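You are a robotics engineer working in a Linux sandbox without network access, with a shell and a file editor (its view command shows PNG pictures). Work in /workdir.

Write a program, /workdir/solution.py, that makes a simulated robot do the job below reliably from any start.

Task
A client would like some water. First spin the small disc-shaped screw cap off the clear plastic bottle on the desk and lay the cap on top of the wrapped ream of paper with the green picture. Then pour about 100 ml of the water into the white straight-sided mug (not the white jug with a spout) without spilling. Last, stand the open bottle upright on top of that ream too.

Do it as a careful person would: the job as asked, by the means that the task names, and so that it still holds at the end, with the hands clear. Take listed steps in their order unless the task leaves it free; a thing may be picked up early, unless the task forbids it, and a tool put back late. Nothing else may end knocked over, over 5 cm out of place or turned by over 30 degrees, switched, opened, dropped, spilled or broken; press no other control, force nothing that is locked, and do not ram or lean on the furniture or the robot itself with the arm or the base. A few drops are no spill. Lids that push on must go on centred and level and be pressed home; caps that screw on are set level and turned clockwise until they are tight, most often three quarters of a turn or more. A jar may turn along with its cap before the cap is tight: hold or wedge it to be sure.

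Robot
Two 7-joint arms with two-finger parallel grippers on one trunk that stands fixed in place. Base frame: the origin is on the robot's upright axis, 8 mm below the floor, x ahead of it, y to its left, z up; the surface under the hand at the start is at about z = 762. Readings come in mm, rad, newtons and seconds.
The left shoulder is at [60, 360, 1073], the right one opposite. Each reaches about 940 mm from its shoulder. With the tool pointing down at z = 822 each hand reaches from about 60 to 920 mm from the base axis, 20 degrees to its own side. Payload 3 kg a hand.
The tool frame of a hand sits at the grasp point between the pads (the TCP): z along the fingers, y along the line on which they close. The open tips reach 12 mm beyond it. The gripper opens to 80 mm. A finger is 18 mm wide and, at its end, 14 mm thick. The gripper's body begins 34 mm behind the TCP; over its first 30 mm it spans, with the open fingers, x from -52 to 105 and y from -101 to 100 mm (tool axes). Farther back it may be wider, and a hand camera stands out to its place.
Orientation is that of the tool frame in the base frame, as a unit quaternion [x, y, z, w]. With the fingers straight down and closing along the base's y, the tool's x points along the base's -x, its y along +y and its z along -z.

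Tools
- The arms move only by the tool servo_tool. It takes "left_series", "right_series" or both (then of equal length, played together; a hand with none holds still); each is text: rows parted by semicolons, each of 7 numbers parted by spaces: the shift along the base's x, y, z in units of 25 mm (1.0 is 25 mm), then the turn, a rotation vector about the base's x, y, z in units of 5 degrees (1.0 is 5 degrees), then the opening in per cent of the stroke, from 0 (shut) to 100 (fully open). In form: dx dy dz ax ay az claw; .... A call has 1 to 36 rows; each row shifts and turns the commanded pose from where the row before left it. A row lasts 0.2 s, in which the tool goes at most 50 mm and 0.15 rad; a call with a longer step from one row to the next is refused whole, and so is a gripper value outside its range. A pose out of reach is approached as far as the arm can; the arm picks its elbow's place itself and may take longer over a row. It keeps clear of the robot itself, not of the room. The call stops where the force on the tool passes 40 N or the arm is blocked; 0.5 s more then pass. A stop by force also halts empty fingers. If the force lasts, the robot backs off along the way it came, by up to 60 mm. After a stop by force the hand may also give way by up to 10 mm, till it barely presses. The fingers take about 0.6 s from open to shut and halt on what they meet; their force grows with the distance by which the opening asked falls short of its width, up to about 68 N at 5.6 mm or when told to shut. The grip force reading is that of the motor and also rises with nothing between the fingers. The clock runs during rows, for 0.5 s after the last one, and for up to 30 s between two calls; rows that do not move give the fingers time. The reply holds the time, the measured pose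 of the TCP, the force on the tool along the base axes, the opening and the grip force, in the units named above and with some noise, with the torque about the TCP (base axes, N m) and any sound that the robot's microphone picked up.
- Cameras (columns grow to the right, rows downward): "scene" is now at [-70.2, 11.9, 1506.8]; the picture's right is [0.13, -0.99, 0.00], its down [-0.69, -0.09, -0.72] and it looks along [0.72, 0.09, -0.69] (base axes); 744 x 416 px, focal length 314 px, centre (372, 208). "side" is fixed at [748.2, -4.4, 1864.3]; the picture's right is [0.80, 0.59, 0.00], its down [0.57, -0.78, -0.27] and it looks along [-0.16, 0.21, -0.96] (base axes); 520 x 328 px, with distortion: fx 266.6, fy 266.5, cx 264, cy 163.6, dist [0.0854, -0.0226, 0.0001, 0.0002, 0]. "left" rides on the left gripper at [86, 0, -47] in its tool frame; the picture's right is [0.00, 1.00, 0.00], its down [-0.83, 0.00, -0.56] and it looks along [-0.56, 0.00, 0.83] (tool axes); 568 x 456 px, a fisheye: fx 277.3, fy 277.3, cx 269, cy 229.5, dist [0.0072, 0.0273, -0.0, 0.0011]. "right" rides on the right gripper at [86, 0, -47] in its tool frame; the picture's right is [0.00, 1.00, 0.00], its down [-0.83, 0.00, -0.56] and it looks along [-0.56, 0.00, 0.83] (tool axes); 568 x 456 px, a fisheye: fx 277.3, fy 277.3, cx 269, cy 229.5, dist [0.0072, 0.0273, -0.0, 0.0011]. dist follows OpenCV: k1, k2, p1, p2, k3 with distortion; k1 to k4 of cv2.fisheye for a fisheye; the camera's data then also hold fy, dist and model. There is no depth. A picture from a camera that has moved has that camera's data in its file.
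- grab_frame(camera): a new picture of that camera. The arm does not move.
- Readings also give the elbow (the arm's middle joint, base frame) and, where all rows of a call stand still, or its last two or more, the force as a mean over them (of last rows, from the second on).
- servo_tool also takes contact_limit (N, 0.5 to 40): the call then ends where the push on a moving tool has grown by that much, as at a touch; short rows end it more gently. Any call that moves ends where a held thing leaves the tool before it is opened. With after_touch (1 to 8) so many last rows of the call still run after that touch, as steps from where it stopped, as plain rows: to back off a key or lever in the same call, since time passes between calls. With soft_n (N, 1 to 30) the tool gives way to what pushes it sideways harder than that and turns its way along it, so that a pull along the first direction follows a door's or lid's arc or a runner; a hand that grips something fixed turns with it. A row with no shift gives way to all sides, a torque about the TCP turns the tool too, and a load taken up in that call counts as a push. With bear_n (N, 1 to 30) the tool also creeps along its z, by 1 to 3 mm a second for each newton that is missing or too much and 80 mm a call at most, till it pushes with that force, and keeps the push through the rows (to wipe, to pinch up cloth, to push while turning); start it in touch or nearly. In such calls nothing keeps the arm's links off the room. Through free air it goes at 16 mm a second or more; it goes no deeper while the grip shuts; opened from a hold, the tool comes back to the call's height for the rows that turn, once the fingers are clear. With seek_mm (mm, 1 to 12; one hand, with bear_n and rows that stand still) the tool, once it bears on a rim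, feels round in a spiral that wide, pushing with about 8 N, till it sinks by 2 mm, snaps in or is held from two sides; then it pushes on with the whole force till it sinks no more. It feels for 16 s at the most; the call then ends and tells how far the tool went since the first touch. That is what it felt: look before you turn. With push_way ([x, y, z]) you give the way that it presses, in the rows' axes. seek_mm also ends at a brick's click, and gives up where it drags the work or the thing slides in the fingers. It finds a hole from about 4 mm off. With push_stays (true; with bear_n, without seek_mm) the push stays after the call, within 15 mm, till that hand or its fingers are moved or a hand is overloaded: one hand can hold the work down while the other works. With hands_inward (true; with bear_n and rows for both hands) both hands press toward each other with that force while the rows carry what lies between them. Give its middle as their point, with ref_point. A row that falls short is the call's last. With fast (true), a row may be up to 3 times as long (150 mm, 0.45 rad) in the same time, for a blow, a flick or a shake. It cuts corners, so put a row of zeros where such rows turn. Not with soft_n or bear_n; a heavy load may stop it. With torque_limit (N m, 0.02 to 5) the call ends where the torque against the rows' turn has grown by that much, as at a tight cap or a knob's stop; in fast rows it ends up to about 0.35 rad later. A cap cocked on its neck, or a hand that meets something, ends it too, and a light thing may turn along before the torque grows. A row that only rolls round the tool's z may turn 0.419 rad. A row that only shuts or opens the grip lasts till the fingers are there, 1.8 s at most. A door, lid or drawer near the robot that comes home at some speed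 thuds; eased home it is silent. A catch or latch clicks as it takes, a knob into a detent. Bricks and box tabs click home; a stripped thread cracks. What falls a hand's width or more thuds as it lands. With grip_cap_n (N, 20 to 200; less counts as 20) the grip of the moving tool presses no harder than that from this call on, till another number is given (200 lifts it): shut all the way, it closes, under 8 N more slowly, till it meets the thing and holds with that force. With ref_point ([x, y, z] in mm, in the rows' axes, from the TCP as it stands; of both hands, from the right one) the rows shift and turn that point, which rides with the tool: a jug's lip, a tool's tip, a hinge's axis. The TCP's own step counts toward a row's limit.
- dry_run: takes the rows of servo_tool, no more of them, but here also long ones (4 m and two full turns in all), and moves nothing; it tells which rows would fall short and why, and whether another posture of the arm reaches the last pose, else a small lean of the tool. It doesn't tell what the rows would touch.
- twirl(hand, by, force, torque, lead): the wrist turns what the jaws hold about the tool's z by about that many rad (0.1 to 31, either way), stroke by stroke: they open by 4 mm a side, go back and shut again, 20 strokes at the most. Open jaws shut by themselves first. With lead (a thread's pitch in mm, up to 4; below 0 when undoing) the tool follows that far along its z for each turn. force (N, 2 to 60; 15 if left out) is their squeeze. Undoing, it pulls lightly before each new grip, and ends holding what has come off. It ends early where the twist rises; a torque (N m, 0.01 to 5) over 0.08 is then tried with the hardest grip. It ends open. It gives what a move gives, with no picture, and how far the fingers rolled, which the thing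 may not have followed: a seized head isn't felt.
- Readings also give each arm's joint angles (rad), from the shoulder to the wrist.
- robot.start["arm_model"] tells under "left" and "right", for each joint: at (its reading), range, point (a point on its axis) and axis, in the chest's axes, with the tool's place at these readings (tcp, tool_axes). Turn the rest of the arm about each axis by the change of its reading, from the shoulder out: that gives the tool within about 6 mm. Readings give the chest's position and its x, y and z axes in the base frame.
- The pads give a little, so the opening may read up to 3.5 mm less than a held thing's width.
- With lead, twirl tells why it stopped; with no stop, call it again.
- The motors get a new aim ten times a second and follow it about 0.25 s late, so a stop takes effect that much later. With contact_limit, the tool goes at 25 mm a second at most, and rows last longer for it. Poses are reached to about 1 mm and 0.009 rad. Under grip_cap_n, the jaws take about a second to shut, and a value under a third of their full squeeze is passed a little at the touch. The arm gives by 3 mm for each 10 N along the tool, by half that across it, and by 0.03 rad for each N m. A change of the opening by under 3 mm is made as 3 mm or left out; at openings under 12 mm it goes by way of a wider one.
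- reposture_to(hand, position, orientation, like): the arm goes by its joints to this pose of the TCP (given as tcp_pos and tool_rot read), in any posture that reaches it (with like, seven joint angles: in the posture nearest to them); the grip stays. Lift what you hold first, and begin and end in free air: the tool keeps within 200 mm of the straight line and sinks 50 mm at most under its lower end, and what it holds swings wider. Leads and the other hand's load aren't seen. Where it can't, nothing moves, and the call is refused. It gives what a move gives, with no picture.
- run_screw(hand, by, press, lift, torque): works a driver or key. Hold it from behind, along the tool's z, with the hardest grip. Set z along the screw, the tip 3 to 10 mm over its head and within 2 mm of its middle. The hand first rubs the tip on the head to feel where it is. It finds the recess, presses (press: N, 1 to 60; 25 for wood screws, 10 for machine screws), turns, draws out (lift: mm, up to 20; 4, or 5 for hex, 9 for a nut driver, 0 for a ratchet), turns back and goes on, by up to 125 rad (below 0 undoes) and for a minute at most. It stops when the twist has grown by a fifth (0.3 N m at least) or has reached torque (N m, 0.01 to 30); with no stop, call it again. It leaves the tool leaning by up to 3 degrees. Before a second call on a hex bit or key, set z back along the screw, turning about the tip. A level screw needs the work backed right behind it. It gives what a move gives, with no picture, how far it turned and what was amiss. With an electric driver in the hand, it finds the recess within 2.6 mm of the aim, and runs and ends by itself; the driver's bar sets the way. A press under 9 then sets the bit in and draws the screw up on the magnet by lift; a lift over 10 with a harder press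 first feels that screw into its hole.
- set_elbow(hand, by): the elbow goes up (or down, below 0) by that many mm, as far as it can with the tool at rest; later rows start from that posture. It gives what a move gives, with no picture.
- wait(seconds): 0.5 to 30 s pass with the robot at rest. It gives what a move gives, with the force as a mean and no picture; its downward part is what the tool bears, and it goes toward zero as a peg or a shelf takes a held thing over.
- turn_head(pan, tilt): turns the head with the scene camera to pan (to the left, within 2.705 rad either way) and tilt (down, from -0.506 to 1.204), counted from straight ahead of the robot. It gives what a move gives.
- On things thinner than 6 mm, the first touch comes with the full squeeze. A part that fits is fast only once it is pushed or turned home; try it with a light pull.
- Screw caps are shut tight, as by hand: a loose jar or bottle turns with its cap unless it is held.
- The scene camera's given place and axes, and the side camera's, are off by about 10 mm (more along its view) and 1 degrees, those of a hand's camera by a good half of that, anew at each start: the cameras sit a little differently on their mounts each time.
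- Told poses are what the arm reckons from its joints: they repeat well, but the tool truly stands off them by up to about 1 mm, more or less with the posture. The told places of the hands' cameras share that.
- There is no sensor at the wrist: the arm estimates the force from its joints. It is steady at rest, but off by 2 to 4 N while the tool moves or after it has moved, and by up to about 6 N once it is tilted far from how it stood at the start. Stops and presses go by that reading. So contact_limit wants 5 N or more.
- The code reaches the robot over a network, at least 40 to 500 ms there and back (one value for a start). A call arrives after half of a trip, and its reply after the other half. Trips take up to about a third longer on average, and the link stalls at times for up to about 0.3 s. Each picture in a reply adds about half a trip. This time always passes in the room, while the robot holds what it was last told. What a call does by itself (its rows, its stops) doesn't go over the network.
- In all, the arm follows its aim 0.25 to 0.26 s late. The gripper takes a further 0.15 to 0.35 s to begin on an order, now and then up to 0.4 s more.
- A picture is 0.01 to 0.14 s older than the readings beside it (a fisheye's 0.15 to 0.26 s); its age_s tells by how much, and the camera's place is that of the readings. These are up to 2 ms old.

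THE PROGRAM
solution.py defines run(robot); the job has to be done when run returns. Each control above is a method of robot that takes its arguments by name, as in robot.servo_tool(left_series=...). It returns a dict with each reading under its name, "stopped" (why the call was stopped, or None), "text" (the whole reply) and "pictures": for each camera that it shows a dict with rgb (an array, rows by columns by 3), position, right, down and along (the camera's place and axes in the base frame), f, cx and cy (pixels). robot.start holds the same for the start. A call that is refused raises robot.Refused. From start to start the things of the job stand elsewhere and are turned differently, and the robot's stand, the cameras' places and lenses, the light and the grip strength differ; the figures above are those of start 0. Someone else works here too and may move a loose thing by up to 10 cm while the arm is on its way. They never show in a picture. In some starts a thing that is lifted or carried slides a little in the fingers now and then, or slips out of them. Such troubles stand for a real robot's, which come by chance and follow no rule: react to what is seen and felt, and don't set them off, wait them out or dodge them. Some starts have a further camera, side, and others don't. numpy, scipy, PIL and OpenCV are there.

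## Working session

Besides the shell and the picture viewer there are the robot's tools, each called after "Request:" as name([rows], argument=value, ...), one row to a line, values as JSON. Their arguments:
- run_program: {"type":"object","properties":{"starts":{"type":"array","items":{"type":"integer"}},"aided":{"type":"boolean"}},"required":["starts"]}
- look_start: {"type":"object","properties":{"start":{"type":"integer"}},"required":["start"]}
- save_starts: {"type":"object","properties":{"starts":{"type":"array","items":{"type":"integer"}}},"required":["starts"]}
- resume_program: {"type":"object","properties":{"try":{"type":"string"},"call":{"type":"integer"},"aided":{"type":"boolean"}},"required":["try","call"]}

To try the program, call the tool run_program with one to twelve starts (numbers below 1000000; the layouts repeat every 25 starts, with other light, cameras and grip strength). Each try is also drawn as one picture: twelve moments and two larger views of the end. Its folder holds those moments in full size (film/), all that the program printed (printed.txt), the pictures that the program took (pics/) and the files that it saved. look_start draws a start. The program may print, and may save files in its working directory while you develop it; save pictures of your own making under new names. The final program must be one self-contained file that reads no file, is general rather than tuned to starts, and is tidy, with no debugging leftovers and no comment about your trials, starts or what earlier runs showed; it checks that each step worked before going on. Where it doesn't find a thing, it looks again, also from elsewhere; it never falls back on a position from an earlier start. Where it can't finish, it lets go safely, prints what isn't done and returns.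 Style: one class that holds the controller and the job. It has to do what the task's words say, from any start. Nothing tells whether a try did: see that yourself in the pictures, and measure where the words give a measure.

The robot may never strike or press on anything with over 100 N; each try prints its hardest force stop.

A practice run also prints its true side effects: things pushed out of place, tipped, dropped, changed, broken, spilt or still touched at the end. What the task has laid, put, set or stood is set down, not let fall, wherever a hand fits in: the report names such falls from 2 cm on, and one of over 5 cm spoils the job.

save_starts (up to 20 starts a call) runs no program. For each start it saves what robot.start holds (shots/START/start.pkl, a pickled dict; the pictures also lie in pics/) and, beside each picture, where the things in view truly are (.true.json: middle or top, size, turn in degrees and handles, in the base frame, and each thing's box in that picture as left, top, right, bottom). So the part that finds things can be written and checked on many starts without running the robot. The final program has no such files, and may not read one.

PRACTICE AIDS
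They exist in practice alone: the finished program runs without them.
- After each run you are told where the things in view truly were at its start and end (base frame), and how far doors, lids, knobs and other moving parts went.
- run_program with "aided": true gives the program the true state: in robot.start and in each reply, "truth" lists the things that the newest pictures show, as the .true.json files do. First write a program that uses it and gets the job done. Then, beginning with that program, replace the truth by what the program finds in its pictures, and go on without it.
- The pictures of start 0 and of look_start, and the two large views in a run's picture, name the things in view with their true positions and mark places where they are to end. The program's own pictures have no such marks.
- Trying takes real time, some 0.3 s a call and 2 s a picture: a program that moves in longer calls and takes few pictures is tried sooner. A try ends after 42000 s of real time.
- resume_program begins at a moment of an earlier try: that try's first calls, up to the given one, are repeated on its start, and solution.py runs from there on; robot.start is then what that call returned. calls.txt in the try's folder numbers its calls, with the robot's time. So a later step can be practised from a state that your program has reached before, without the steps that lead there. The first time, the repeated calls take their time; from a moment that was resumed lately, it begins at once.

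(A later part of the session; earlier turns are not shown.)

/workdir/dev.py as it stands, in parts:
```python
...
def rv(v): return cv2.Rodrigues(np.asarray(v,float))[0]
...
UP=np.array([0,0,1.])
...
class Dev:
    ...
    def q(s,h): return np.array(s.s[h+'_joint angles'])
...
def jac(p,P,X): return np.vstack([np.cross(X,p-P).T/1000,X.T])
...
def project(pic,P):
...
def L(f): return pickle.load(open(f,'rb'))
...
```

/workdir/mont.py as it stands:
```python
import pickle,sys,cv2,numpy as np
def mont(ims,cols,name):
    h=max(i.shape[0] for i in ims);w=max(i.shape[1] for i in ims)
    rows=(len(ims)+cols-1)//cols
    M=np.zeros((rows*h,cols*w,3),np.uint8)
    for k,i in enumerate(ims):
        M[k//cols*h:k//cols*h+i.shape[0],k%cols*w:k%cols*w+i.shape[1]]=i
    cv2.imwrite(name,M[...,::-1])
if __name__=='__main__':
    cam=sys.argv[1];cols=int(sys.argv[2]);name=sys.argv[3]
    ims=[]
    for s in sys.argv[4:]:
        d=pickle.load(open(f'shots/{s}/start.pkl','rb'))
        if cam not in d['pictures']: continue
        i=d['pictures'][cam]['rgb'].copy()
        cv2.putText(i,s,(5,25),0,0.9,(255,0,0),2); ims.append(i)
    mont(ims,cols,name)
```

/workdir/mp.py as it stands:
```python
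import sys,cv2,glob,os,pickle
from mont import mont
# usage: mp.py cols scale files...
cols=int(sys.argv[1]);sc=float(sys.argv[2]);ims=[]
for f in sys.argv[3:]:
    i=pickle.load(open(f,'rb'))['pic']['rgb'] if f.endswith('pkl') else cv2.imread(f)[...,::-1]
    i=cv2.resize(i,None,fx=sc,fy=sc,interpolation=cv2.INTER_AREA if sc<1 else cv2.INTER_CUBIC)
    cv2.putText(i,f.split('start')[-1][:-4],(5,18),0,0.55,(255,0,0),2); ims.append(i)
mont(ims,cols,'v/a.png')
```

View /workdir/v/a.png

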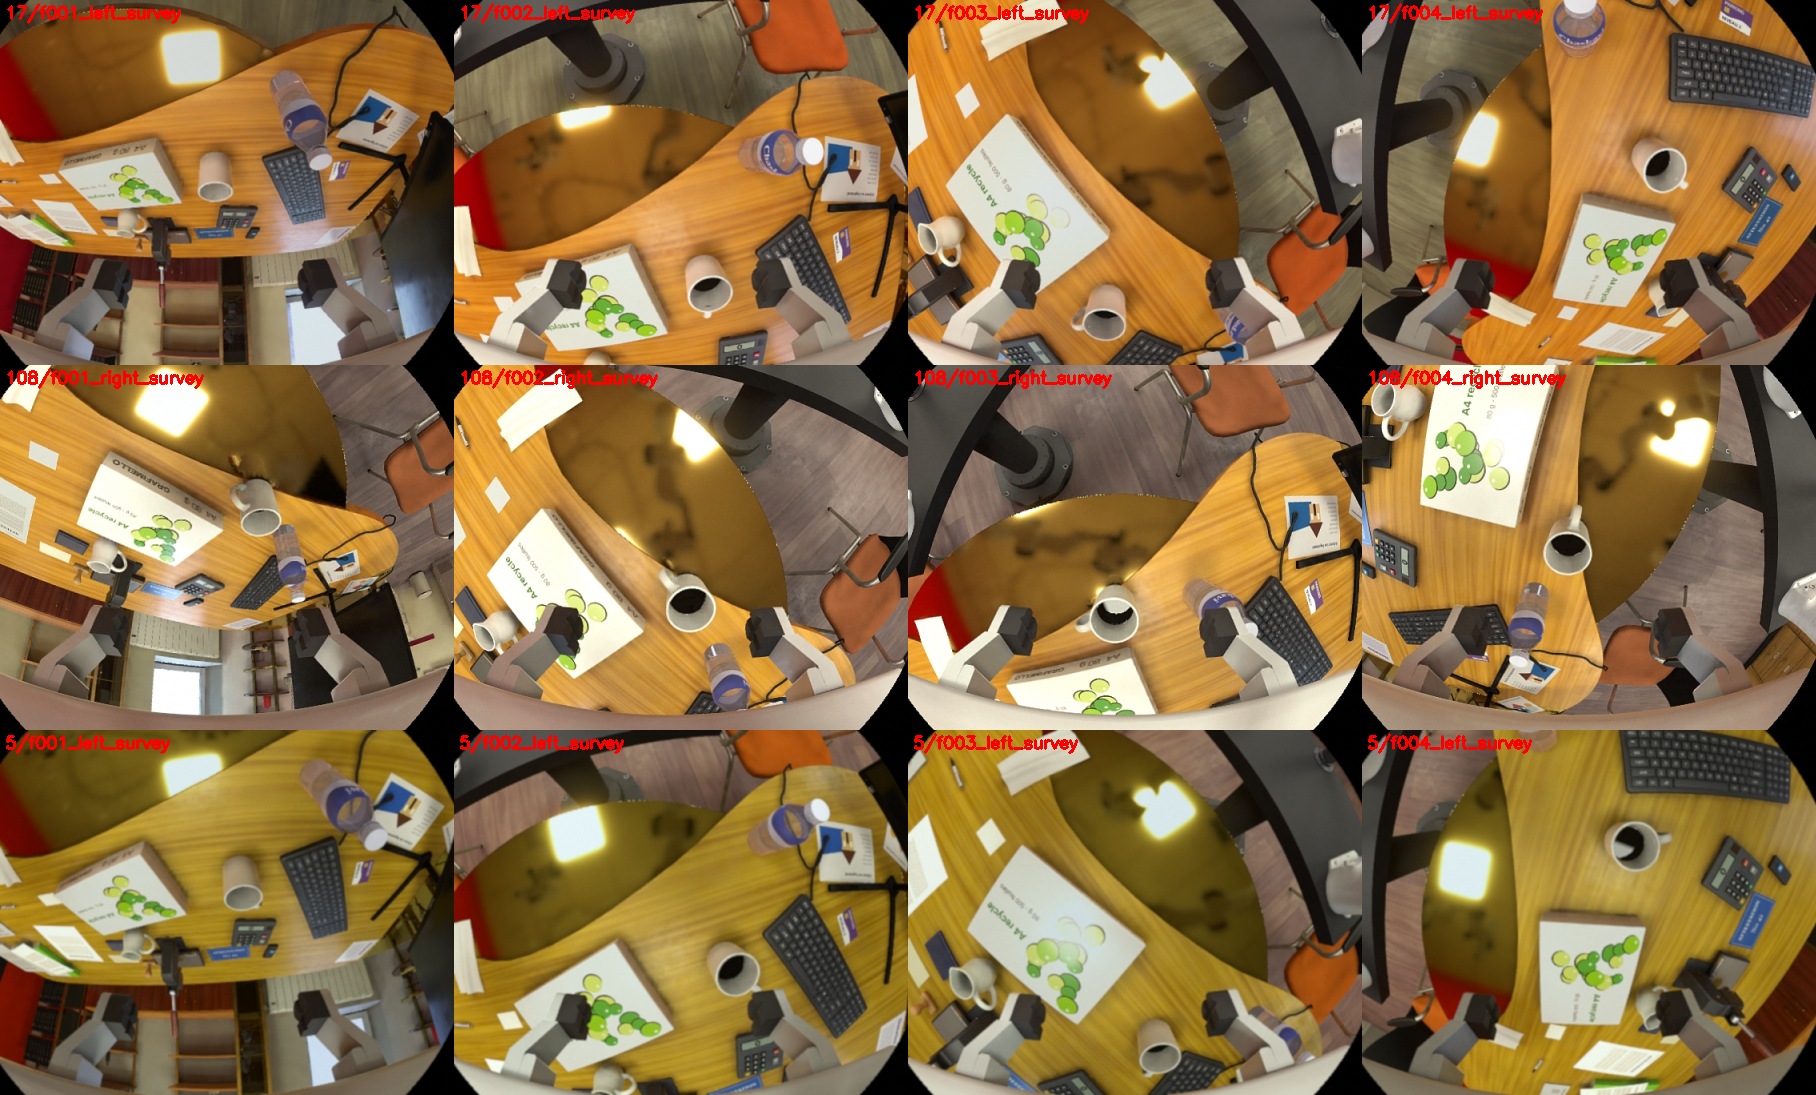

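```bash
cd /workdir && cat > c1.py <<'E'
from dev import *
import glob,sys,itertools
from scipy.optimize import least_squares
def axes(p): return np.column_stack([p['right'],p['down'],p['along']])
def free_mask():
    m=np.zeros((456,568),np.uint8); cv2.circle(m,(269,229),318,1,-1); m[405:]=0; m[290:,30:190]=0; m[290:,355:530]=0
    m[:4]=0;m[:,:4]=0;m[:,-4:]=0
    return m
FM=free_mask()
def feats(p,z=775,res=1.25):
    x,y=np.meshgrid(np.arange(350,1200,res),np.arange(-750,750,res),indexing='ij'); P=np.stack([x,y,np.full_like(x,z)],-1)
    uv=project(p,P).astype(np.float32)
    g=cv2.remap(cv2.cvtColor(p['rgb'],cv2.COLOR_RGB2GRAY),uv[...,0],uv[...,1],cv2.INTER_CUBIC,borderMode=cv2.BORDER_REPLICATE)
    m=cv2.remap(FM,uv[...,0],uv[...,1],cv2.INTER_NEAREST)
    s=cv2.SIFT_create(1500,contrastThreshold=.02,enable_precise_upscale=True); k=s.detect(g,m)
    k=list({q.pt:cv2.KeyPoint(*q.pt,q.size,0,q.response,q.octave) for q in k if q.size<25}.values()); k,d=s.compute(g,k)
    pt=np.array([q.pt for q in k]); W=np.c_[350+pt[:,1]*res,-750+pt[:,0]*res,np.full(len(k),z)]
    r=(W-p['position'])@axes(p)
    return W,r/np.linalg.norm(r,axis=1)[:,None],d
def calib(pics,focal=False):
    F=[feats(p) for p in pics]; I=[];J=[];A=[];B=[]
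    for i,j in itertools.combinations(range(len(pics)),2):
        near=(np.linalg.norm(F[i][0][:,None]-F[j][0][None],axis=2)<90).astype(np.uint8)
        for m in cv2.BFMatcher().knnMatch(F[i][2],F[j][2],2,near):
            if len(m)==2 and m[0].distance<.7*m[1].distance and m[0].distance<250:
                I.append(i);J.append(j);A.append(F[i][1][m[0].queryIdx]);B.append(F[j][1][m[0].trainIdx])
    I,J,A,B=map(np.array,(I,J,A,B)); E=np.array([p['position'] for p in pics]); X=np.array([axes(p) for p in pics])
    def tri(c):
        e=E+X@c[:3]; R=X@rv(c[3:6])
        def sc(A):
            if not focal: return A
            r=np.linalg.norm(A[:,:2],axis=1); t=np.arctan2(r,A[:,2])*(1+c[6]); return np.c_[A[:,:2]*(np.sin(t)/r)[:,None],np.cos(t)]
        a=np.einsum('nij,nj->ni',R[I],sc(A)); b=np.einsum('nij,nj->ni',R[J],sc(B)); d=e[J]-e[I]
        n=np.cross(a,b); nn=(n*n).sum(1); s=(np.cross(d,b)*n).sum(1)/nn
        return e[I]+a*s[:,None],(d*n).sum(1)/np.sqrt(nn)/np.maximum(s,200)*277
    sg=np.array([6,6,12,.012,.012,.012,.02]); c=np.zeros(7)
    for f in (4,1,.4): o=least_squares(lambda c:np.r_[tri(c)[1],.3*c/sg],c,loss='cauchy',f_scale=f,x_scale=sg); c=o.x
    P,e=tri(c); ok=abs(e)<1
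    sd=np.sqrt(np.diag(np.linalg.inv(o.jac.T@o.jac)))*.4
    return c,P[ok],e[ok],len(e),sd
def fix(p,c):
    X=axes(p); R=X@rv(c[3:6]); return dict(p,position=p['position']+X@c[:3],right=R[:,0],down=R[:,1],along=R[:,2])
if __name__=='__main__':
  for s in (108,5,16,17,18,23):
    fs=sorted(glob.glob(f'runs/011_start{s}/f0*.pkl')); D=[L(f) for f in fs]
    for idx,fo in (([0,1,2,3],0),([0,1,2,3],1),([0,1,2,3,5,6],0)):
        t=time.time(); c,P,e,n,sd=calib([D[i]['pic'] for i in idx],fo); z0=D[3]['truth']['mug']['foot_top_z'][0]
        print(s,c[:3].round(1),np.degrees(c[3:6]).round(2),c[6].round(4),len(e),n,e.std().round(2),sd[:3].round(1),f'{time.time()-t:.1f}s')
    print('   ',np.histogram(P[:,2]-z0,np.arange(-11,64,2))[0])
    pickle.dump(c,open(f'runs/011_start{s}/cal.pk','wb'))
E
python3 c1.py
```

```text
108 [1.7 6.2 0.9] [-0.12  0.29 -0.31] 0.0 216 367 0.38 [0.3 0.5 0.6] 2.2s
108 [1.7 6.2 1.4] [-0.1   0.29 -0.32] 0.0009 217 367 0.38 [0.4 0.5 1.5] 2.2s
108 [1.5 6.2 0.2] [-0.13  0.29 -0.3 ] 0.0 736 1079 0.39 [0.2 0.3 0.2] 3.6s
    [ 9 14 18 58 83 64 50 50 30 19 13  9  8  7 17 11 21 15 19  6  8  3  2  1  0  0  0  1  1  3 22 44 14  7  2  0  0]
5 [-0.5 -2.1 -2.6] [0.97 0.86 0.82] 0.0 256 329 0.38 [0.5 0.6 0.9] 2.0s
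5 [-0.6 -1.9 -5. ] [0.95 0.86 0.76] -0.0051 258 329 0.39 [0.5 0.6 2. ] 2.0s
5 [-0.7 -3.  -2.8] [0.85 0.89 0.83] 0.0 700 847 0.37 [0.2 0.3 0.3] 3.0s
    [ 1  3 15 24 80 68 28 19  9  5  7 10  7 21 32 31 37 25 18 11  3  2  1  1  1  0  1  2  1 12 94 76 16  1  2  0  0]
16 [-1.3  3.  -5.4] [-0.63  0.18  0.74] 0.0 227 346 0.44 [0.5 0.6 0.7] 2.1s
16 [-0.8  2.3 -9.6] [-0.69  0.13  0.71] -0.0084 226 346 0.43 [0.6 0.7 2. ] 2.1s
16 [-1.8  2.7 -5.9] [-0.65  0.23  0.8 ] 0.0 1255 1762 0.4 [0.2 0.3 0.2] 3.2s
    [  7   9  19  29  73 111  95  61  40  15  17  15  14  37  43  59  56  38  20  17  17   4   3   3   4   3   4   9  33  75 116  44  12   2   3   1   1]
17 [0.4 1.3 3.4] [ 0.45  0.15 -0.01] 0.0 224 319 0.38 [0.4 0.5 0.7] 1.6s
17 [0.4 1.3 3.3] [ 0.45  0.15 -0.01] -0.0001 224 319 0.38 [0.5 0.5 2.2] 1.5s
17 [-1.4 -5.9  5.5] [0.1 0.3 0.5] 0.0 792 1182 0.39 [0.2 0.3 0.3] 3.0s
    [ 6  8 12 21 54 96 60 26 15 17 16 12 19 24 28 35 38 27 18  9  6  8  9  5  5 12 19 27 26 43 16 14  4  4  1  0  0]
18 [-4.5  4.7 -2.9] [0.25 0.26 0.68] 0.0 364 562 0.39 [0.4 0.4 0.6] 2.2s
18 [-4.5  4.7 -2.7] [0.25 0.26 0.68] 0.0004 364 562 0.39 [0.4 0.4 1.6] 1.9s
18 [-4.2  4.1 -4.4] [0.16 0.24 0.67] 0.0 1256 1686 0.36 [0.2 0.2 0.2] 3.3s
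    [  2   3   4  19  33  76  59  58  24  16  12  12  16  15  41  69  77  66  37  15   5   2   0   0   2   1   7   8  11  41 259 154  47  18  11   5   0]
23 [ 3.  -3.4  4. ] [ 0.33 -0.21 -0.34] 0.0 366 563 0.38 [0.4 0.4 0.5] 2.0s
23 [ 2.9 -3.3  5. ] [ 0.36 -0.18 -0.32] 0.002 366 563 0.38 [0.5 0.4 1.3] 1.5s
23 [ 3.3 -4.1  2.6] [ 0.28 -0.23 -0.33] 0.0 976 1369 0.37 [0.2 0.2 0.2] 2.6s
    [  2   2   0   6  39  70  45  15  24  11  12   6  10   8  23  44  54  15  18   9   4   5   4   3   2   3   4   2   3  11  58 201 145  36   8   4   1]
```

```bash
cd /workdir && python3 mp.py 4 0.8 runs/011_start18/f00[6-9]*.pkl runs/011_start18/f01*.pkl runs/011_start18/f02[02]*.pkl
```

```text
(no output)
```

View /workdir/v/a.png

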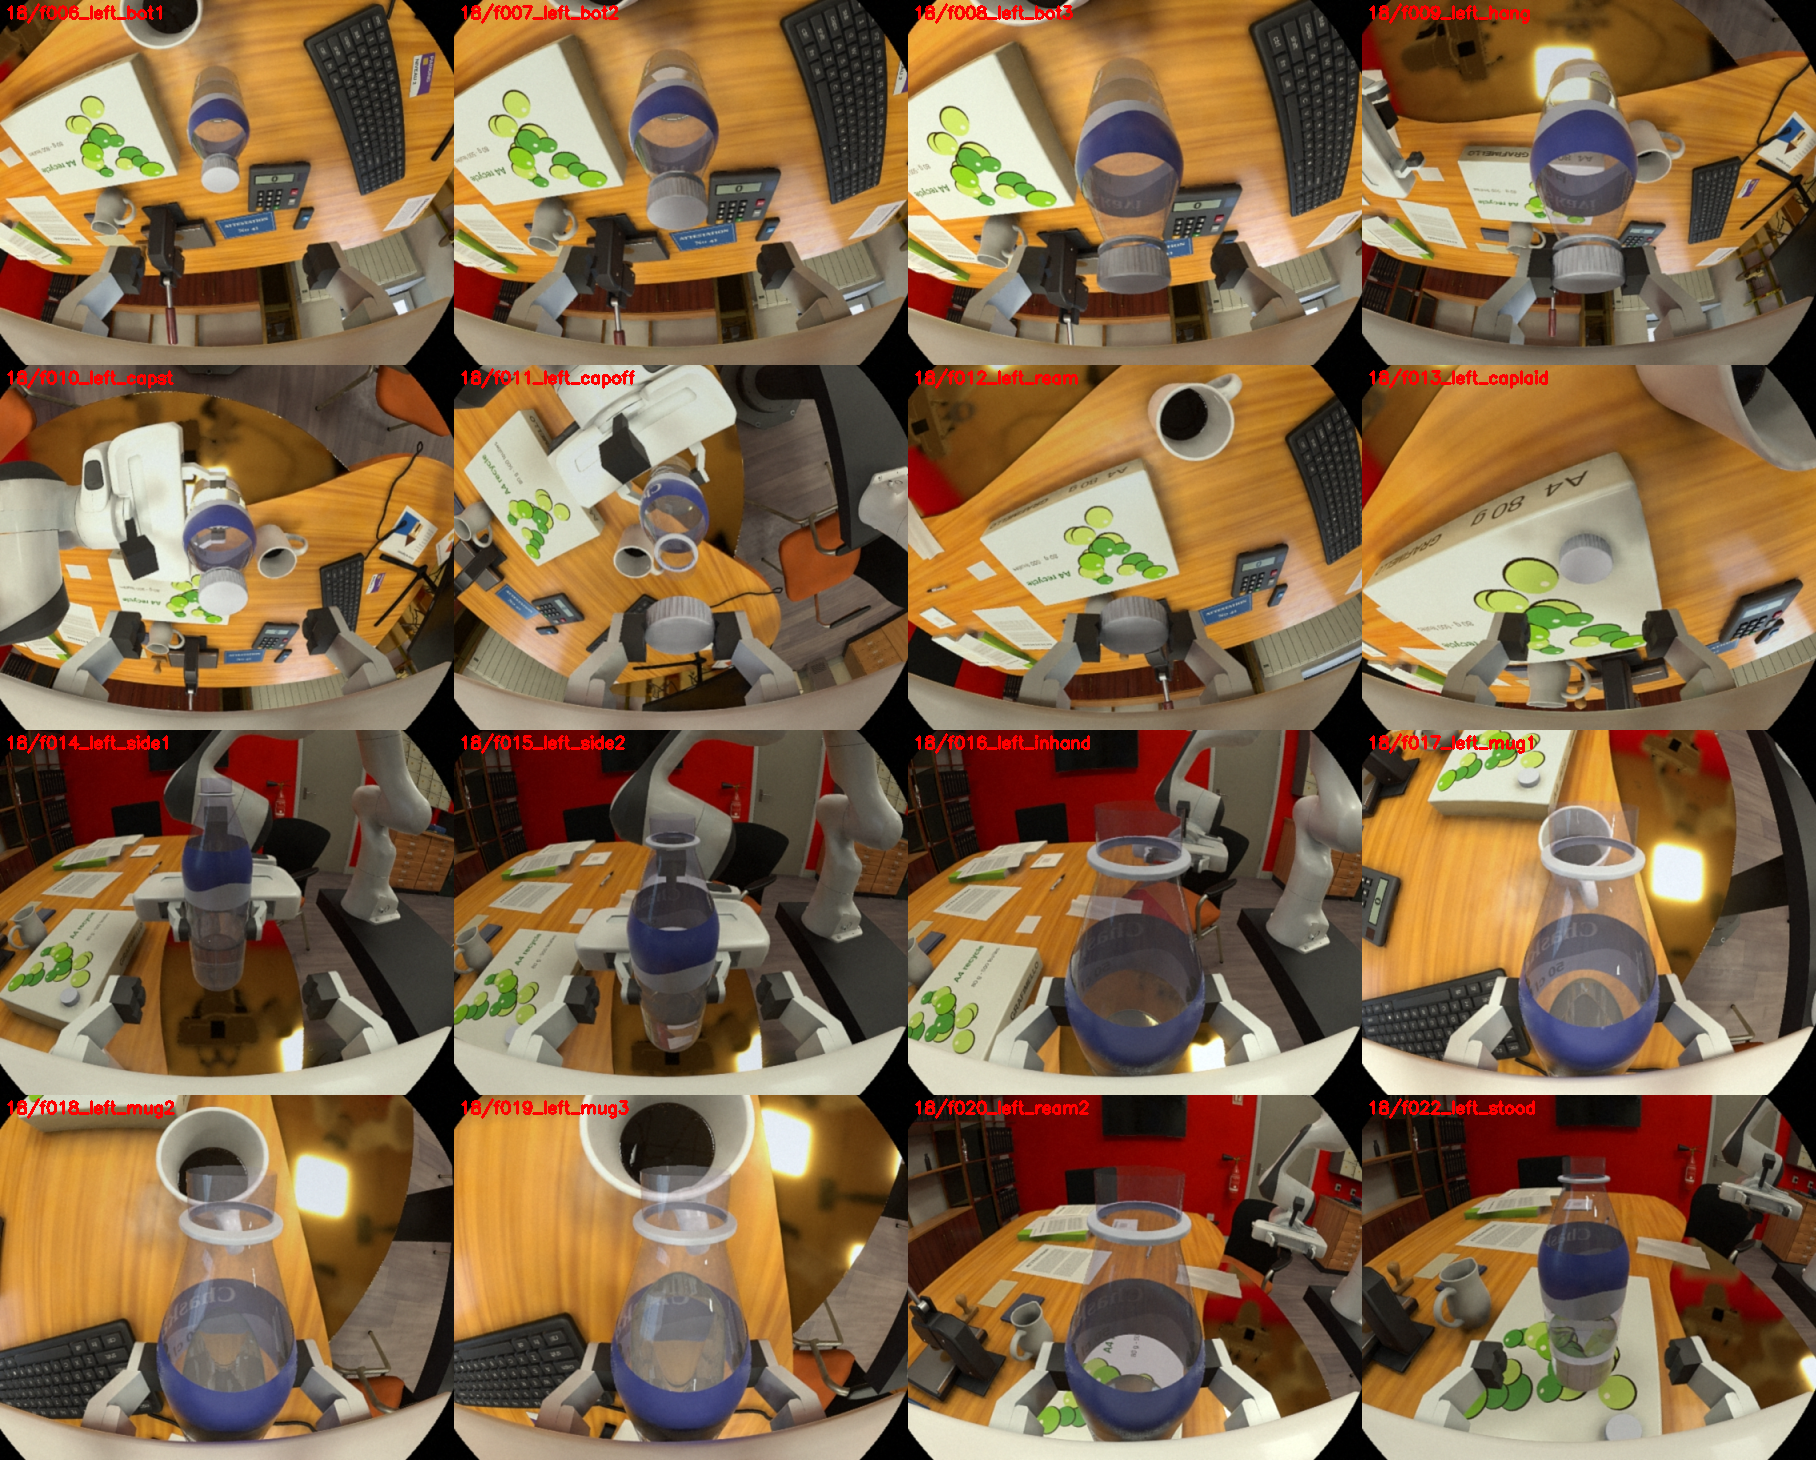

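```bash
cd /workdir && cat > c2.py <<'E'
from c1 import *
from mont import mont
def ring(c,r,n=72,R=np.eye(3)):
    a=np.linspace(0,2*np.pi,n,endpoint=False); return np.asarray(c)+(r*np.c_[np.cos(a),np.sin(a),0*a])@R.T
def crop(p,pts,W=300,sc=None,col=(0,255,0)):
    uv=project(p,np.vstack(pts)); c=(uv.max(0)+uv.min(0))/2; sc=sc or W/(np.ptp(uv,axis=0).max()+25)
    M=np.array([[sc,0,W/2-sc*c[0]],[0,sc,W/2-sc*c[1]]]); im=cv2.warpAffine(p['rgb'],M,(W,W),flags=cv2.INTER_CUBIC)
    for u in uv@M[:,:2].T+M[:,2]: cv2.circle(im,tuple(int(x*16) for x in u),12,col,-1,cv2.LINE_AA,4)
    return im
if __name__=='__main__':
  ims=[]
  for s in (108,5,16,17,18,23):
    fs=sorted(glob.glob(f'runs/011_start{s}/f0*.pkl')); D=[L(f) for f in fs]
    c=calib([D[i]['pic'] for i in range(4)])[0]; pickle.dump(c,open(f'runs/011_start{s}/cal.pk','wb'))
    for i in (5,6,7,9,11,17):
        p=fix(D[i]['pic'],c); T=D[i]['truth']; l=np.array(T['lid']['centre']); m=np.array(T['mug']['centre']); m[2]=T['mug']['foot_top_z'][1]
        if i<11:
            l[2]=T['water bottle']['centre'][2]-99
            ims.append(crop(p,[ring(l+UP*201,16,30),ring(l+UP*147,29.5,40)]))
        else: ims.append(crop(p,[ring(m,39,40)]))
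  mont(ims,6,'v/a.png')
E
python3 c2.py
```

```text
(no output)
```

View /workdir/v/a.png

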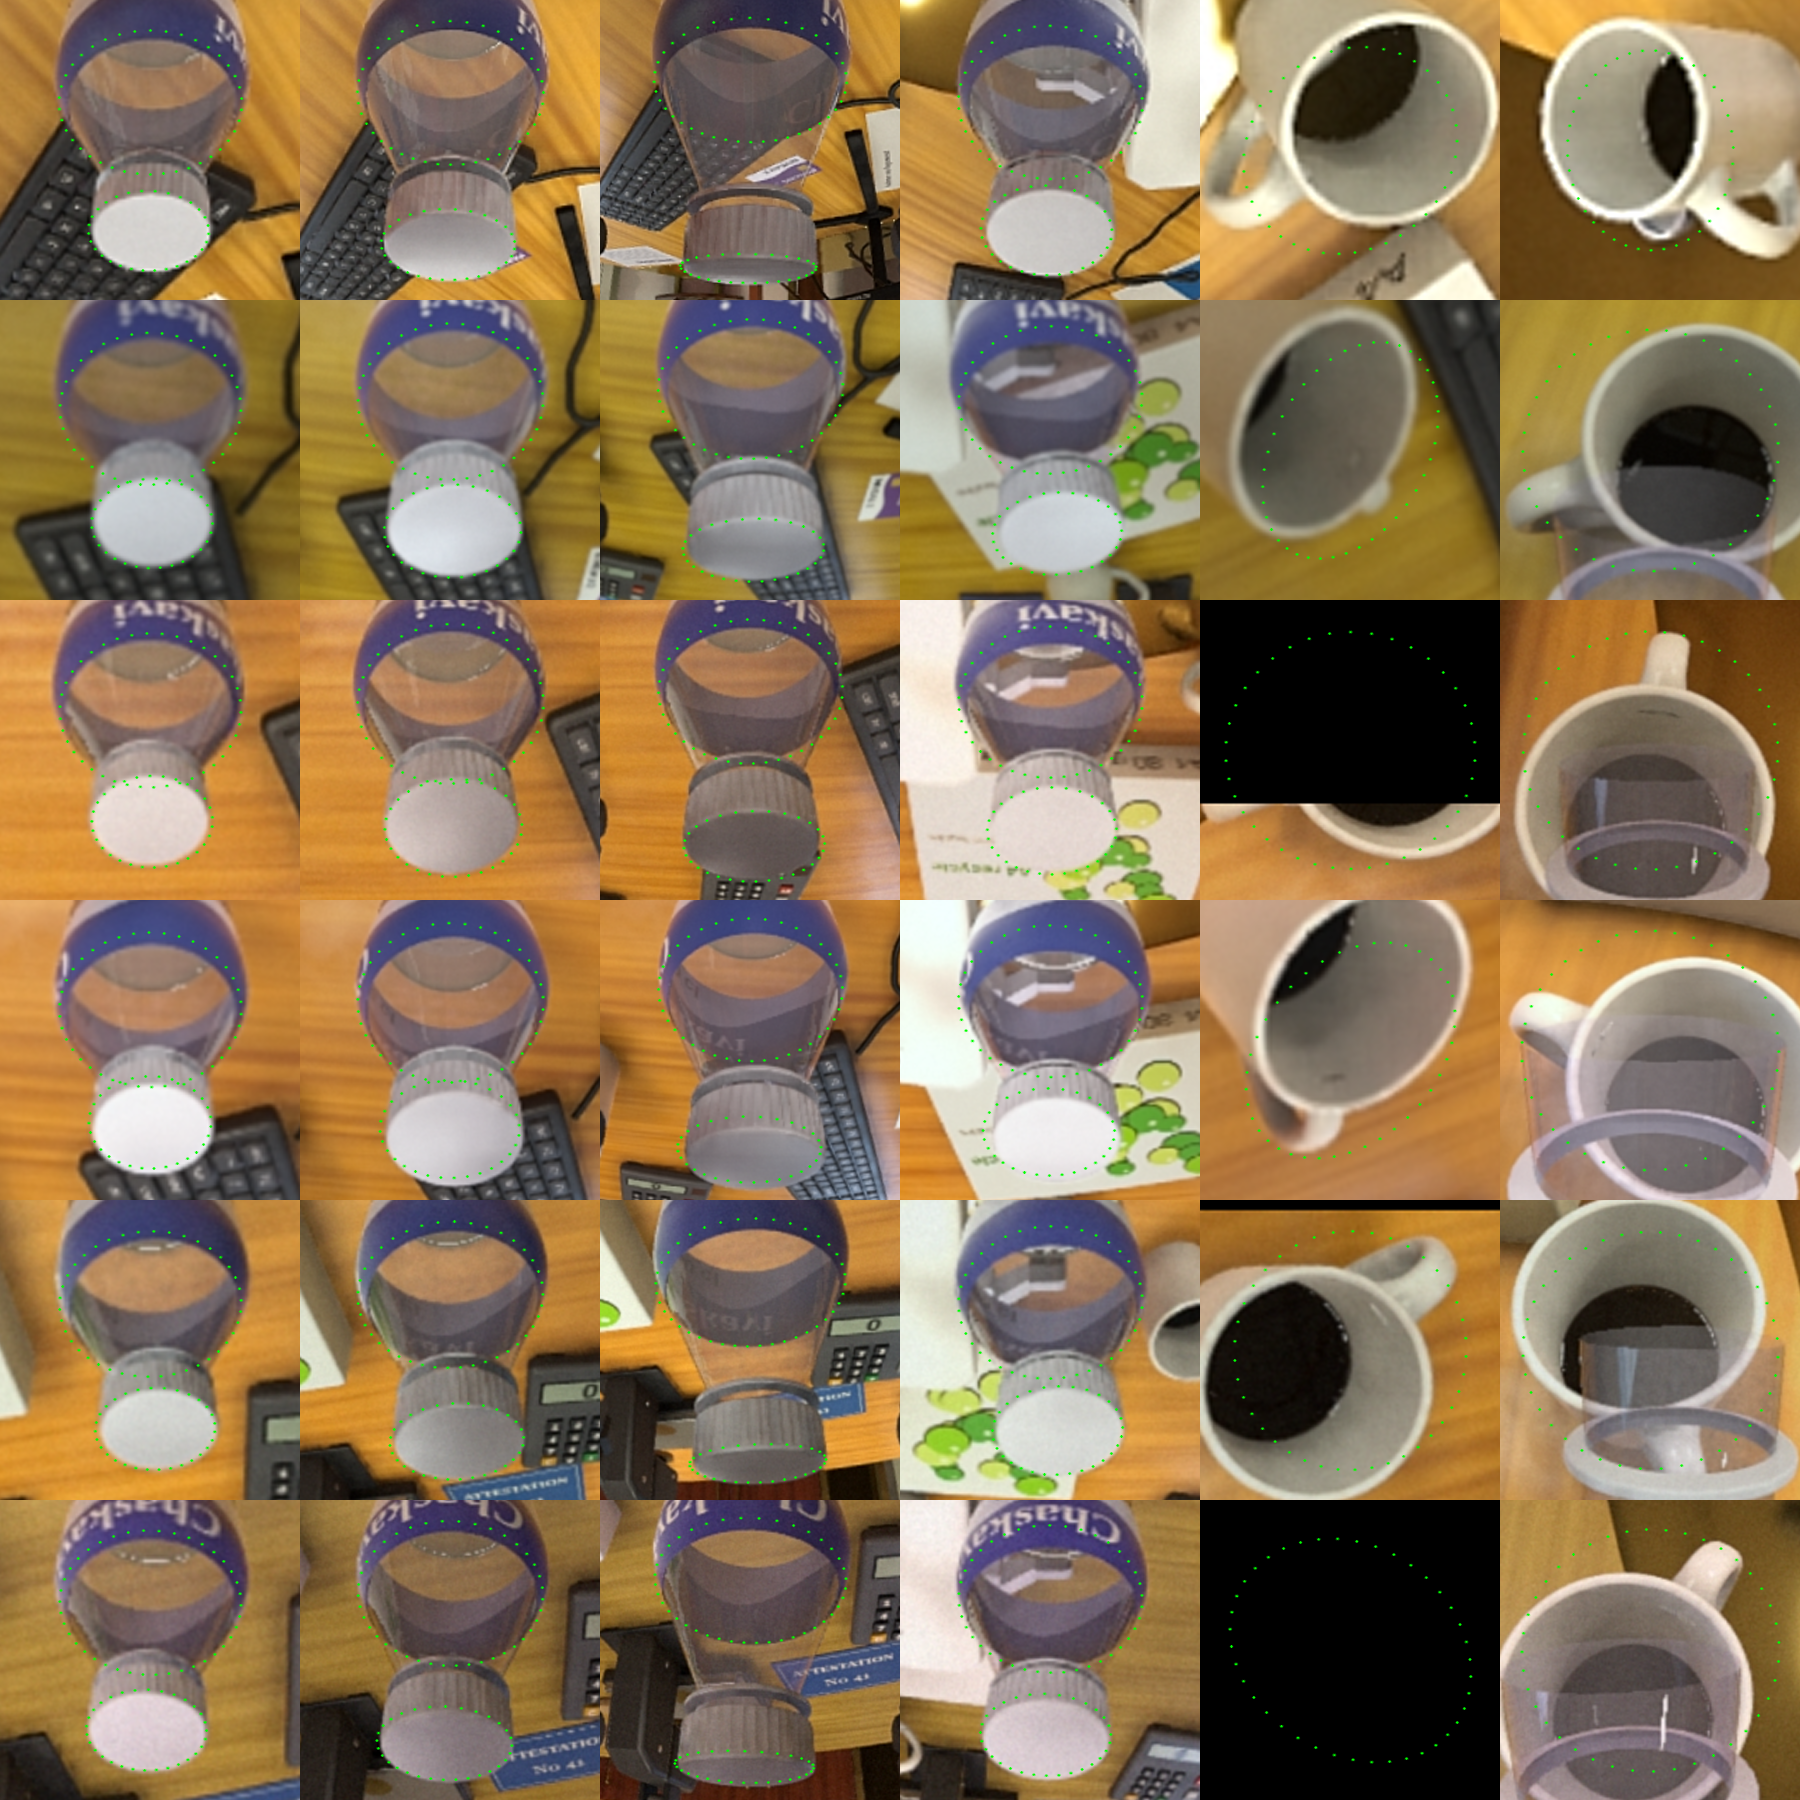

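```bash
cd /workdir && cat > c3.py <<'E'
from c1 import *
def matches(pics):
    F=[feats(p) for p in pics]; I=[];J=[];A=[];B=[]
    for i,j in itertools.combinations(range(len(pics)),2):
        near=(np.linalg.norm(F[i][0][:,None]-F[j][0][None],axis=2)<90).astype(np.uint8)
        for m in cv2.BFMatcher().knnMatch(F[i][2],F[j][2],2,near):
            if len(m)==2 and m[0].distance<.7*m[1].distance and m[0].distance<250:
                I.append(i);J.append(j);A.append(F[i][1][m[0].queryIdx]);B.append(F[j][1][m[0].trainIdx])
    return map(np.array,(I,J,A,B))
s=17
fs=sorted(glob.glob(f'runs/011_start{s}/f0*.pkl')); D=[L(f) for f in fs]; pics=[D[i]['pic'] for i in (0,1,2,3,5,6)]
I,J,A,B=matches(pics); E=np.array([p['position'] for p in pics]); X=np.array([axes(p) for p in pics])
def tri(c):
    e=E+X@c[:3]; R=X@rv(c[3:6])
    a=np.einsum('nij,nj->ni',R[I],A); b=np.einsum('nij,nj->ni',R[J],B); d=e[J]-e[I]
    n=np.cross(a,b); nn=(n*n).sum(1); s=(np.cross(d,b)*n).sum(1)/nn
    return e[I]+a*s[:,None],(d*n).sum(1)/np.sqrt(nn)/np.maximum(s,200)*277
for c in (L('runs/011_start17/cal.pk'),calib(pics)[0]):
    P,e=tri(c); print(c,np.log1p((e/.4)**2).sum())
    for i,j in itertools.combinations(range(6),2):
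        k=(I==i)&(J==j); print(i,j,k.sum(),(abs(e[k])<1).sum(),np.median(e[k]).round(2),np.median(abs(e[k])).round(2),end=' | ')
    print()
E
python3 c3.py
```

```text
[ 0.428  1.255  3.388  0.008  0.003 -0.     0.   ] 2695.291864406122
0 1 100 65 0.04 0.41 | 0 2 23 11 -0.58 1.02 | 0 3 83 62 -0.11 0.37 | 0 4 154 62 -1.03 1.12 | 0 5 103 44 -1.06 1.18 | 1 2 12 6 -0.36 0.87 | 1 3 52 46 0.12 0.28 | 1 4 74 41 -0.86 0.89 | 1 5 58 31 -0.85 0.98 | 2 3 49 34 0.12 0.54 | 2 4 30 4 -1.88 2.24 | 2 5 17 0 -3.09 3.09 | 3 4 95 31 -1.11 1.57 | 3 5 59 6 -2.1 2.16 | 4 5 273 213 -0.26 0.42 | 
[-1.418 -5.918  5.529  0.002  0.005  0.009  0.   ] 2246.2867361887825
0 1 100 50 -0.12 0.89 | 0 2 23 0 -2.29 2.32 | 0 3 83 52 -0.44 0.67 | 0 4 154 116 -0.24 0.35 | 0 5 103 88 -0.09 0.22 | 1 2 12 6 0.6 1.17 | 1 3 52 43 0.06 0.34 | 1 4 74 54 -0.2 0.3 | 1 5 58 43 -0.03 0.32 | 2 3 49 33 0.12 0.57 | 2 4 30 16 -0.57 0.92 | 2 5 17 2 -1.22 1.22 | 3 4 95 39 0.4 1.15 | 3 5 59 38 -0.21 0.69 | 4 5 273 212 -0.25 0.38 | 
```

```bash
cd /workdir && python3 -c "
from dev import *
import json,glob,os
for s in sorted(int(x) for x in os.listdir('shots')):
    T={}
    for f in glob.glob(f'shots/{s}/pics/*.true.json'):
        j=json.load(open(f))
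        for t in (j if isinstance(j,list) else j.get('things',[])): T[t['name']]=t
    d=L(f'shots/{s}/start.pkl')
    g=lambda n:[int(v) for v in T[n]['centre'][:2]] if n in T else None
    mon=[n for n in T if 'monitor' in n]
    print(s,d['head pan, tilt'],'b',g('water bottle'),'m',g('mug'),'r',g('paper ream'),'mon',[g(n) for n in mon][:1],np.round(d['left_tcp_pos']).astype(int),np.round(d['right_tcp_pos']).astype(int))
" | awk '$1<25 || $1>48'
```

```text
0 [0.127, 0.764] b [542, 417] m [723, 394] r [757, 35] mon [[490, 731]] [ 339  413 1191] [ 581   48 1136]
1 [-0.042, 0.841] b [646, 216] m [594, 39] r [789, -112] mon [[531, 545]] [ 551  345 1097] [ 578 -123 1105]
2 [-0.112, 0.759] b [708, 329] m [665, 149] r [868, 9] mon [[575, 651]] [ 370  369 1126] [ 530   -9 1133]
3 [0.054, 0.798] b [771, 196] m [646, 229] r [733, -105] mon [[459, 611]] [ 415  307 1141] [ 536  -60 1116]
4 [0.415, 0.592] b [671, 381] m [638, 199] r [849, 71] mon [[520, 696]] [ 438  371 1094] [ 566   15 1137]
5 [0.01, 0.93] b [489, 487] m [733, 376] r [785, 60] mon [[429, 686]] [ 406  561 1147] [ 407   54 1097]
6 [0.155, 0.618] b [727, 308] m [493, 246] r [685, -30] mon [[406, 614]] [ 399  343 1101] [ 483  -50 1121]
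7 [0.091, 0.557] b [729, 321] m [570, 380] r [784, 26] mon [[529, 670]] [ 360  368 1093] [ 587  -70 1155]
8 [-0.291, 0.775] b [771, -187] m [625, -300] r [695, -537] mon [[870, 148]] [ 555   10 1156] [ 423 -451 1175]
9 [0.29, 0.838] b [668, 415] m [645, 232] r [862, 115] mon [[501, 722]] [ 372  387 1154] [ 482   51 1166]
10 [0.424, 0.548] b [630, 402] m [601, 219] r [815, 95] mon [[472, 713]] [ 312  418 1119] [ 333   44 1172]
11 [0.068, 0.909] b [515, 277] m [748, 174] r [774, -67] mon [[494, 581]] [ 443  341 1169] [ 575  -90 1135]
12 [-0.12, 0.771] b [633, 296] m [572, 122] r [759, -39] mon [[533, 630]] [ 476  427 1107] [ 534  -39 1200]
13 [-0.091, 0.754] b [648, 223] m [593, 47] r [786, -107] mon [[538, 555]] [ 585  324 1190] [ 613 -120 1197]
14 [0.478, 0.737] b [664, 358] m [641, 175] r [858, 58] mon [[498, 665]] [ 412  404 1108] [ 485   19 1177]
15 [0.202, 0.663] b [632, 235] m [578, 58] r [772, -94] mon [[519, 565]] [ 475  330 1140] [ 567 -125 1166]
16 [0.03, 0.771] b [728, 339] m [680, 160] r [879, 14] mon [[605, 665]] [ 517  466 1162] [ 532  -52 1152]
17 [0.504, 0.517] b [582, 437] m [822, 298] r [845, 39] mon [[551, 668]] [ 396  479 1152] [ 484   33 1135]
18 [0.075, 0.499] b [830, 137] m [692, 135] r [832, -109] mon [[582, 551]] [ 499  298 1118] [ 580 -126 1105]
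19 [0.065, 0.592] b [774, 309] m [630, 216] r [873, 47] mon [[524, 661]] [ 495  378 1096] [ 521  -26 1118]
20 [0.4, 0.754] b [608, 326] m [557, 149] r [754, 0] mon [[489, 654]] [ 404  349 1147] [ 607   -8 1168]
21 [0.127, 0.756] b [658, 237] m [609, 58] r [808, -88] mon [[535, 563]] [ 502  294 1137] [ 654  -80 1146]
22 [0.37, 0.62] b [604, 282] m [562, 102] r [767, -37] mon [[468, 604]] [ 516  425 1101] [ 587  -74 1179]
23 [-0.023, 0.784] b [796, 68] m [500, 137] r [715, -195] mon [[514, 530]] [ 511  220 1154] [ 550 -235 1090]
24 [-0.112, 0.642] b [835, 249] m [551, 143] r [696, -119] mon [[466, 600]] [ 458  382 1124] [ 520  -58 1153]
56 [0.408, 0.641] b [727, 308] m [494, 246] r [685, -30] mon [[406, 614]] [ 428  448 1135] [ 645  -66 1126]
58 [0.124, 0.904] b [534, 346] m [511, 162] r [728, 45] mon [[367, 652]] [ 427  442 1184] [ 580   30 1115]
81 [0.333, 0.716] b [727, 308] m [494, 246] r [685, -30] mon [[406, 614]] [ 455  412 1150] [ 629  -19 1155]
83 [-0.681, 0.606] b [771, -187] m [625, -300] r [695, -537] mon [] [ 334   32 1114] [ 421 -373 1153]
106 [-0.017, 0.637] b [727, 308] m [493, 246] r [685, -30] mon [[406, 614]] [ 484  352 1186] [ 484  -30 1165]
108 [-0.25, 0.813] b [833, -108] m [687, -221] r [757, -458] mon [[931, 226]] [ 631  117 1182] [ 516 -372 1163]
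131 [-0.192, 0.833] b [827, 317] m [593, 256] r [784, -20] mon [[506, 623]] [ 495  423 1102] [ 645 -119 1097]
133 [0.016, 0.866] b [534, 346] m [511, 162] r [728, 45] mon [[367, 652]] [ 485  489 1116] [ 486    4 1196]
156 [-0.037, 0.641] b [727, 308] m [494, 246] r [685, -30] mon [[406, 614]] [ 448  334 1198] [ 485  -11 1194]
158 [0.386, 0.838] b [534, 346] m [511, 162] r [728, 45] mon [[367, 652]] [ 352  442 1167] [ 520  -24 1118]
183 [0.117, 0.62] b [534, 346] m [511, 162] r [728, 45] mon [[367, 652]] [ 437  444 1116] [ 484   32 1131]
```

```bash
cd /workdir && cat > vis.py <<'E'
import numpy as np, cv2, pickle, glob, time, itertools
from scipy.optimize import minimize
from dev import rv, UP, hd, L, unit
np.set_printoptions(precision=2,suppress=True,linewidth=200)
def mkview(p,c=np.zeros(6)):
    X=np.column_stack([p['right'],p['down'],p['along']])
    return dict(p,eye=p['position']+X@c[:3],axes=X@rv(c[3:6]),J={})
def project(v,P):
    x,y,z=np.moveaxis((P-v['eye'])@v['axes'],-1,0); r=np.hypot(x,y)+1e-9; t=np.arctan2(r,z)
    b=t*np.polyval([*v['dist'][::-1],1],t*t) if v.get('model')=='fisheye' else np.tan(np.minimum(t,1.4))
    return np.stack([v['cx']+v['f']*b*x/r,v['cy']+v['f']*b*y/r],-1)
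def pick(img,uv):
    m=uv.reshape(-1,2).astype(np.float32); n=len(m); m=np.resize(m,(n//1024+1,1024,2))
    return cv2.remap(img,m,None,cv2.INTER_LINEAR).reshape(m.shape[0]*1024,-1)[:n].reshape(uv.shape[:-1]+img.shape[2:])
def tensor(v,s):
    if s not in v['J']:
        im=cv2.GaussianBlur(np.log(v['rgb'].astype(np.float32)+25),(0,0),s); gy,gx=np.gradient(im*np.hypot(s,1),axis=(0,1))
        v['J'][s]=np.dstack([(gx*gx).sum(2),(gx*gy).sum(2),(gy*gy).sum(2)]).astype(np.float32)
    return v['J'][s]
def circle(r,z,n=48,a0=0,a1=2*np.pi):
    a=a0+(np.arange(n)+.5)/n*(a1-a0); return np.c_[r*np.cos(a),r*np.sin(a),0*a+z],np.c_[-np.sin(a),np.cos(a),0*a]
def edge(v,P,T,s,sat=.06):
    uv=project(v,P); t=project(v,P+T)-uv; t/=np.linalg.norm(t,axis=-1,keepdims=True); a,b,c=np.moveaxis(pick(tensor(v,s),uv),-1,0)
    al=np.maximum(a*t[...,0]**2+2*b*t[...,0]*t[...,1]+c*t[...,1]**2,0); e=np.maximum(np.sqrt(np.maximum(a+c-al,0))-2*np.sqrt(al),0)
    return e/(e+sat)
def crop(v,pts,W=300,sc=None,col=(0,255,0),pad=25):
    uv=project(v,np.vstack(pts)); c=(uv.max(0)+uv.min(0))/2; sc=sc or W/(np.ptp(uv,axis=0).max()+pad)
    M=np.array([[sc,0,W/2-sc*c[0]],[0,sc,W/2-sc*c[1]]]); im=cv2.warpAffine(v['rgb'],M,(W,W),flags=cv2.INTER_CUBIC)
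    for u in uv@M[:,:2].T+M[:,2]: cv2.circle(im,tuple(int(x*16) for x in u),12,col,-1,cv2.LINE_AA,4)
    return im
def load(run):
    c=L(run+'/cal.pk'); out={}
    for f in sorted(glob.glob(run+'/f0*.pkl')):
        d=L(f); tag=f[:-4].split('_')[-1]; cam=f.split('_')[-2]
        v=mkview(d['pic'],c if cam!='scene' else np.zeros(6)); v['truth']=d['truth']; v['state']=d['state']; v['cam']=cam
        out.setdefault(tag+('S' if cam=='scene' else ''),[]).append(v)
    return out
E
cat > g1.py <<'E'
from vis import *
from mont import mont
# r-z response maps of the bottle and mug, averaged over starts
ims=[]
def rz(views,cs,rs,zs,arc):
    S=0
    for v,c in zip(views,cs):
        a=np.arctan2(*(v['eye']-c)[1::-1]); P,T=circle(1,0,40,a+arc[0],a+arc[1])
        Q=c+rs[None,:,None,None]*P+zs[:,None,None,None]*UP
        S=S+edge(v,Q,T,.6,.15).mean(-1)
    return S/len(views)
R=[load(f'runs/011_start{s}') for s in (108,5,16,17,18,23)]
V=[];C=[]
for r in R:
    vs=[r[k][0] for k in('bot1','bot2','bot3')]; b=np.array(vs[0]['truth']['water bottle']['centre'])-UP*99
    out=[]
    for r0,z0,arc in ((16,201,(0,6.283)),(27.5,149,(-1.7,1.7))):
        def f(x):
            return -sum(edge(v,b+[x[0],x[1],0]+circle(x[3],x[2],60,a+arc[0],a+arc[1])[0],circle(1,0,60,a+arc[0],a+arc[1])[1],.8,.15).mean() for v in vs+r['survey'][1:] for a in [np.arctan2(*(v['eye']-b)[1::-1])])
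        o=minimize(f,[0,0,z0,r0],method='Nelder-Mead',options=dict(initial_simplex=np.array([0,0,z0,r0])+np.vstack([np.zeros(4),np.eye(4)])))
        out+=[o.x,round(o.fun,2)]
    m=np.array(vs[0]['truth']['mug']['centre']); m[2]=b[2]; yaw=vs[0]['truth']['mug']['yaw']
    vs=r['survey']+r['ream']+r['mug1']+r['mug2']
    G=np.array([[x,y,95] for x in range(-24,25,2) for y in range(-24,25,2)]); P,T=circle(39,0)
    s=sum(edge(v,m+G[:,None]+P,T,1.2).mean(-1) for v in vs); g=G[s.argmax()]
    x0=np.r_[g,39]; o=minimize(lambda x:-sum(edge(v,m+x[:3]+P*x[3]/39,T,.8,.15).mean() for v in vs),x0,method='Nelder-Mead',options=dict(initial_simplex=x0+np.vstack([np.zeros(4),np.eye(4)])))
    print(*out,'mug',o.x,round(o.fun,2),np.hypot(*o.x[:2]).round(1),np.degrees(np.arctan2(o.x[1],o.x[0])).round(),yaw,vs[0]['truth']['mug']['size'])
print({k:(t['size']) for k,t in vs[-1]['truth'].items()})
E
python3 g1.py
```

```text
[ -0.88   0.26 201.78  15.47] -2.37 [  0.8    0.65 146.77  27.43] -2.39 mug [12.47 14.61 96.19 38.27] -4.74 19.2 50.0 -128.0 [116.0, 78.0, 95.0]
[  0.33   0.24 200.1   15.9 ] -2.38 [  0.56   0.55 145.14  27.25] -1.76 mug [-15.69 -10.2   96.41  38.63] -3.81 18.7 -147.0 40.0 [116.0, 78.0, 95.0]
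[  0.54  -0.85 199.74  15.76] -2.4 [  0.41  -0.91 146.42  27.54] -2.94 mug [-0.05 19.94 96.96 38.76] -3.52 19.9 90.0 -91.0 [116.0, 78.0, 95.0]
[  0.96   1.12 202.5   15.7 ] -2.0 [  1.79   0.56 147.69  27.57] -2.11 mug [-17.32   6.69  94.88  38.09] -3.85 18.6 159.0 -9.0 [116.0, 78.0, 95.0]
[ -1.05   1.04 202.12  15.37] -2.28 [  1.81   0.34 145.97  27.53] -2.25 mug [  7.46 -14.13  95.95  37.44] -3.92 16.0 -62.0 110.0 [116.0, 78.0, 95.0]
[ -0.97   0.94 202.39  15.41] -3.67 [  0.36   0.28 148.57  27.57] -2.38 mug [ 9.9  15.2  95.93 39.57] -3.43 18.1 57.0 -123.0 [116.0, 78.0, 95.0]Traceback (most recent call last):
  File "/workdir/g1.py", line 28, in <module>
    print({k:(t['size']) for k,t in vs[-1]['truth'].items()})
              ~^^^^^^^^
KeyError: 'size'
```

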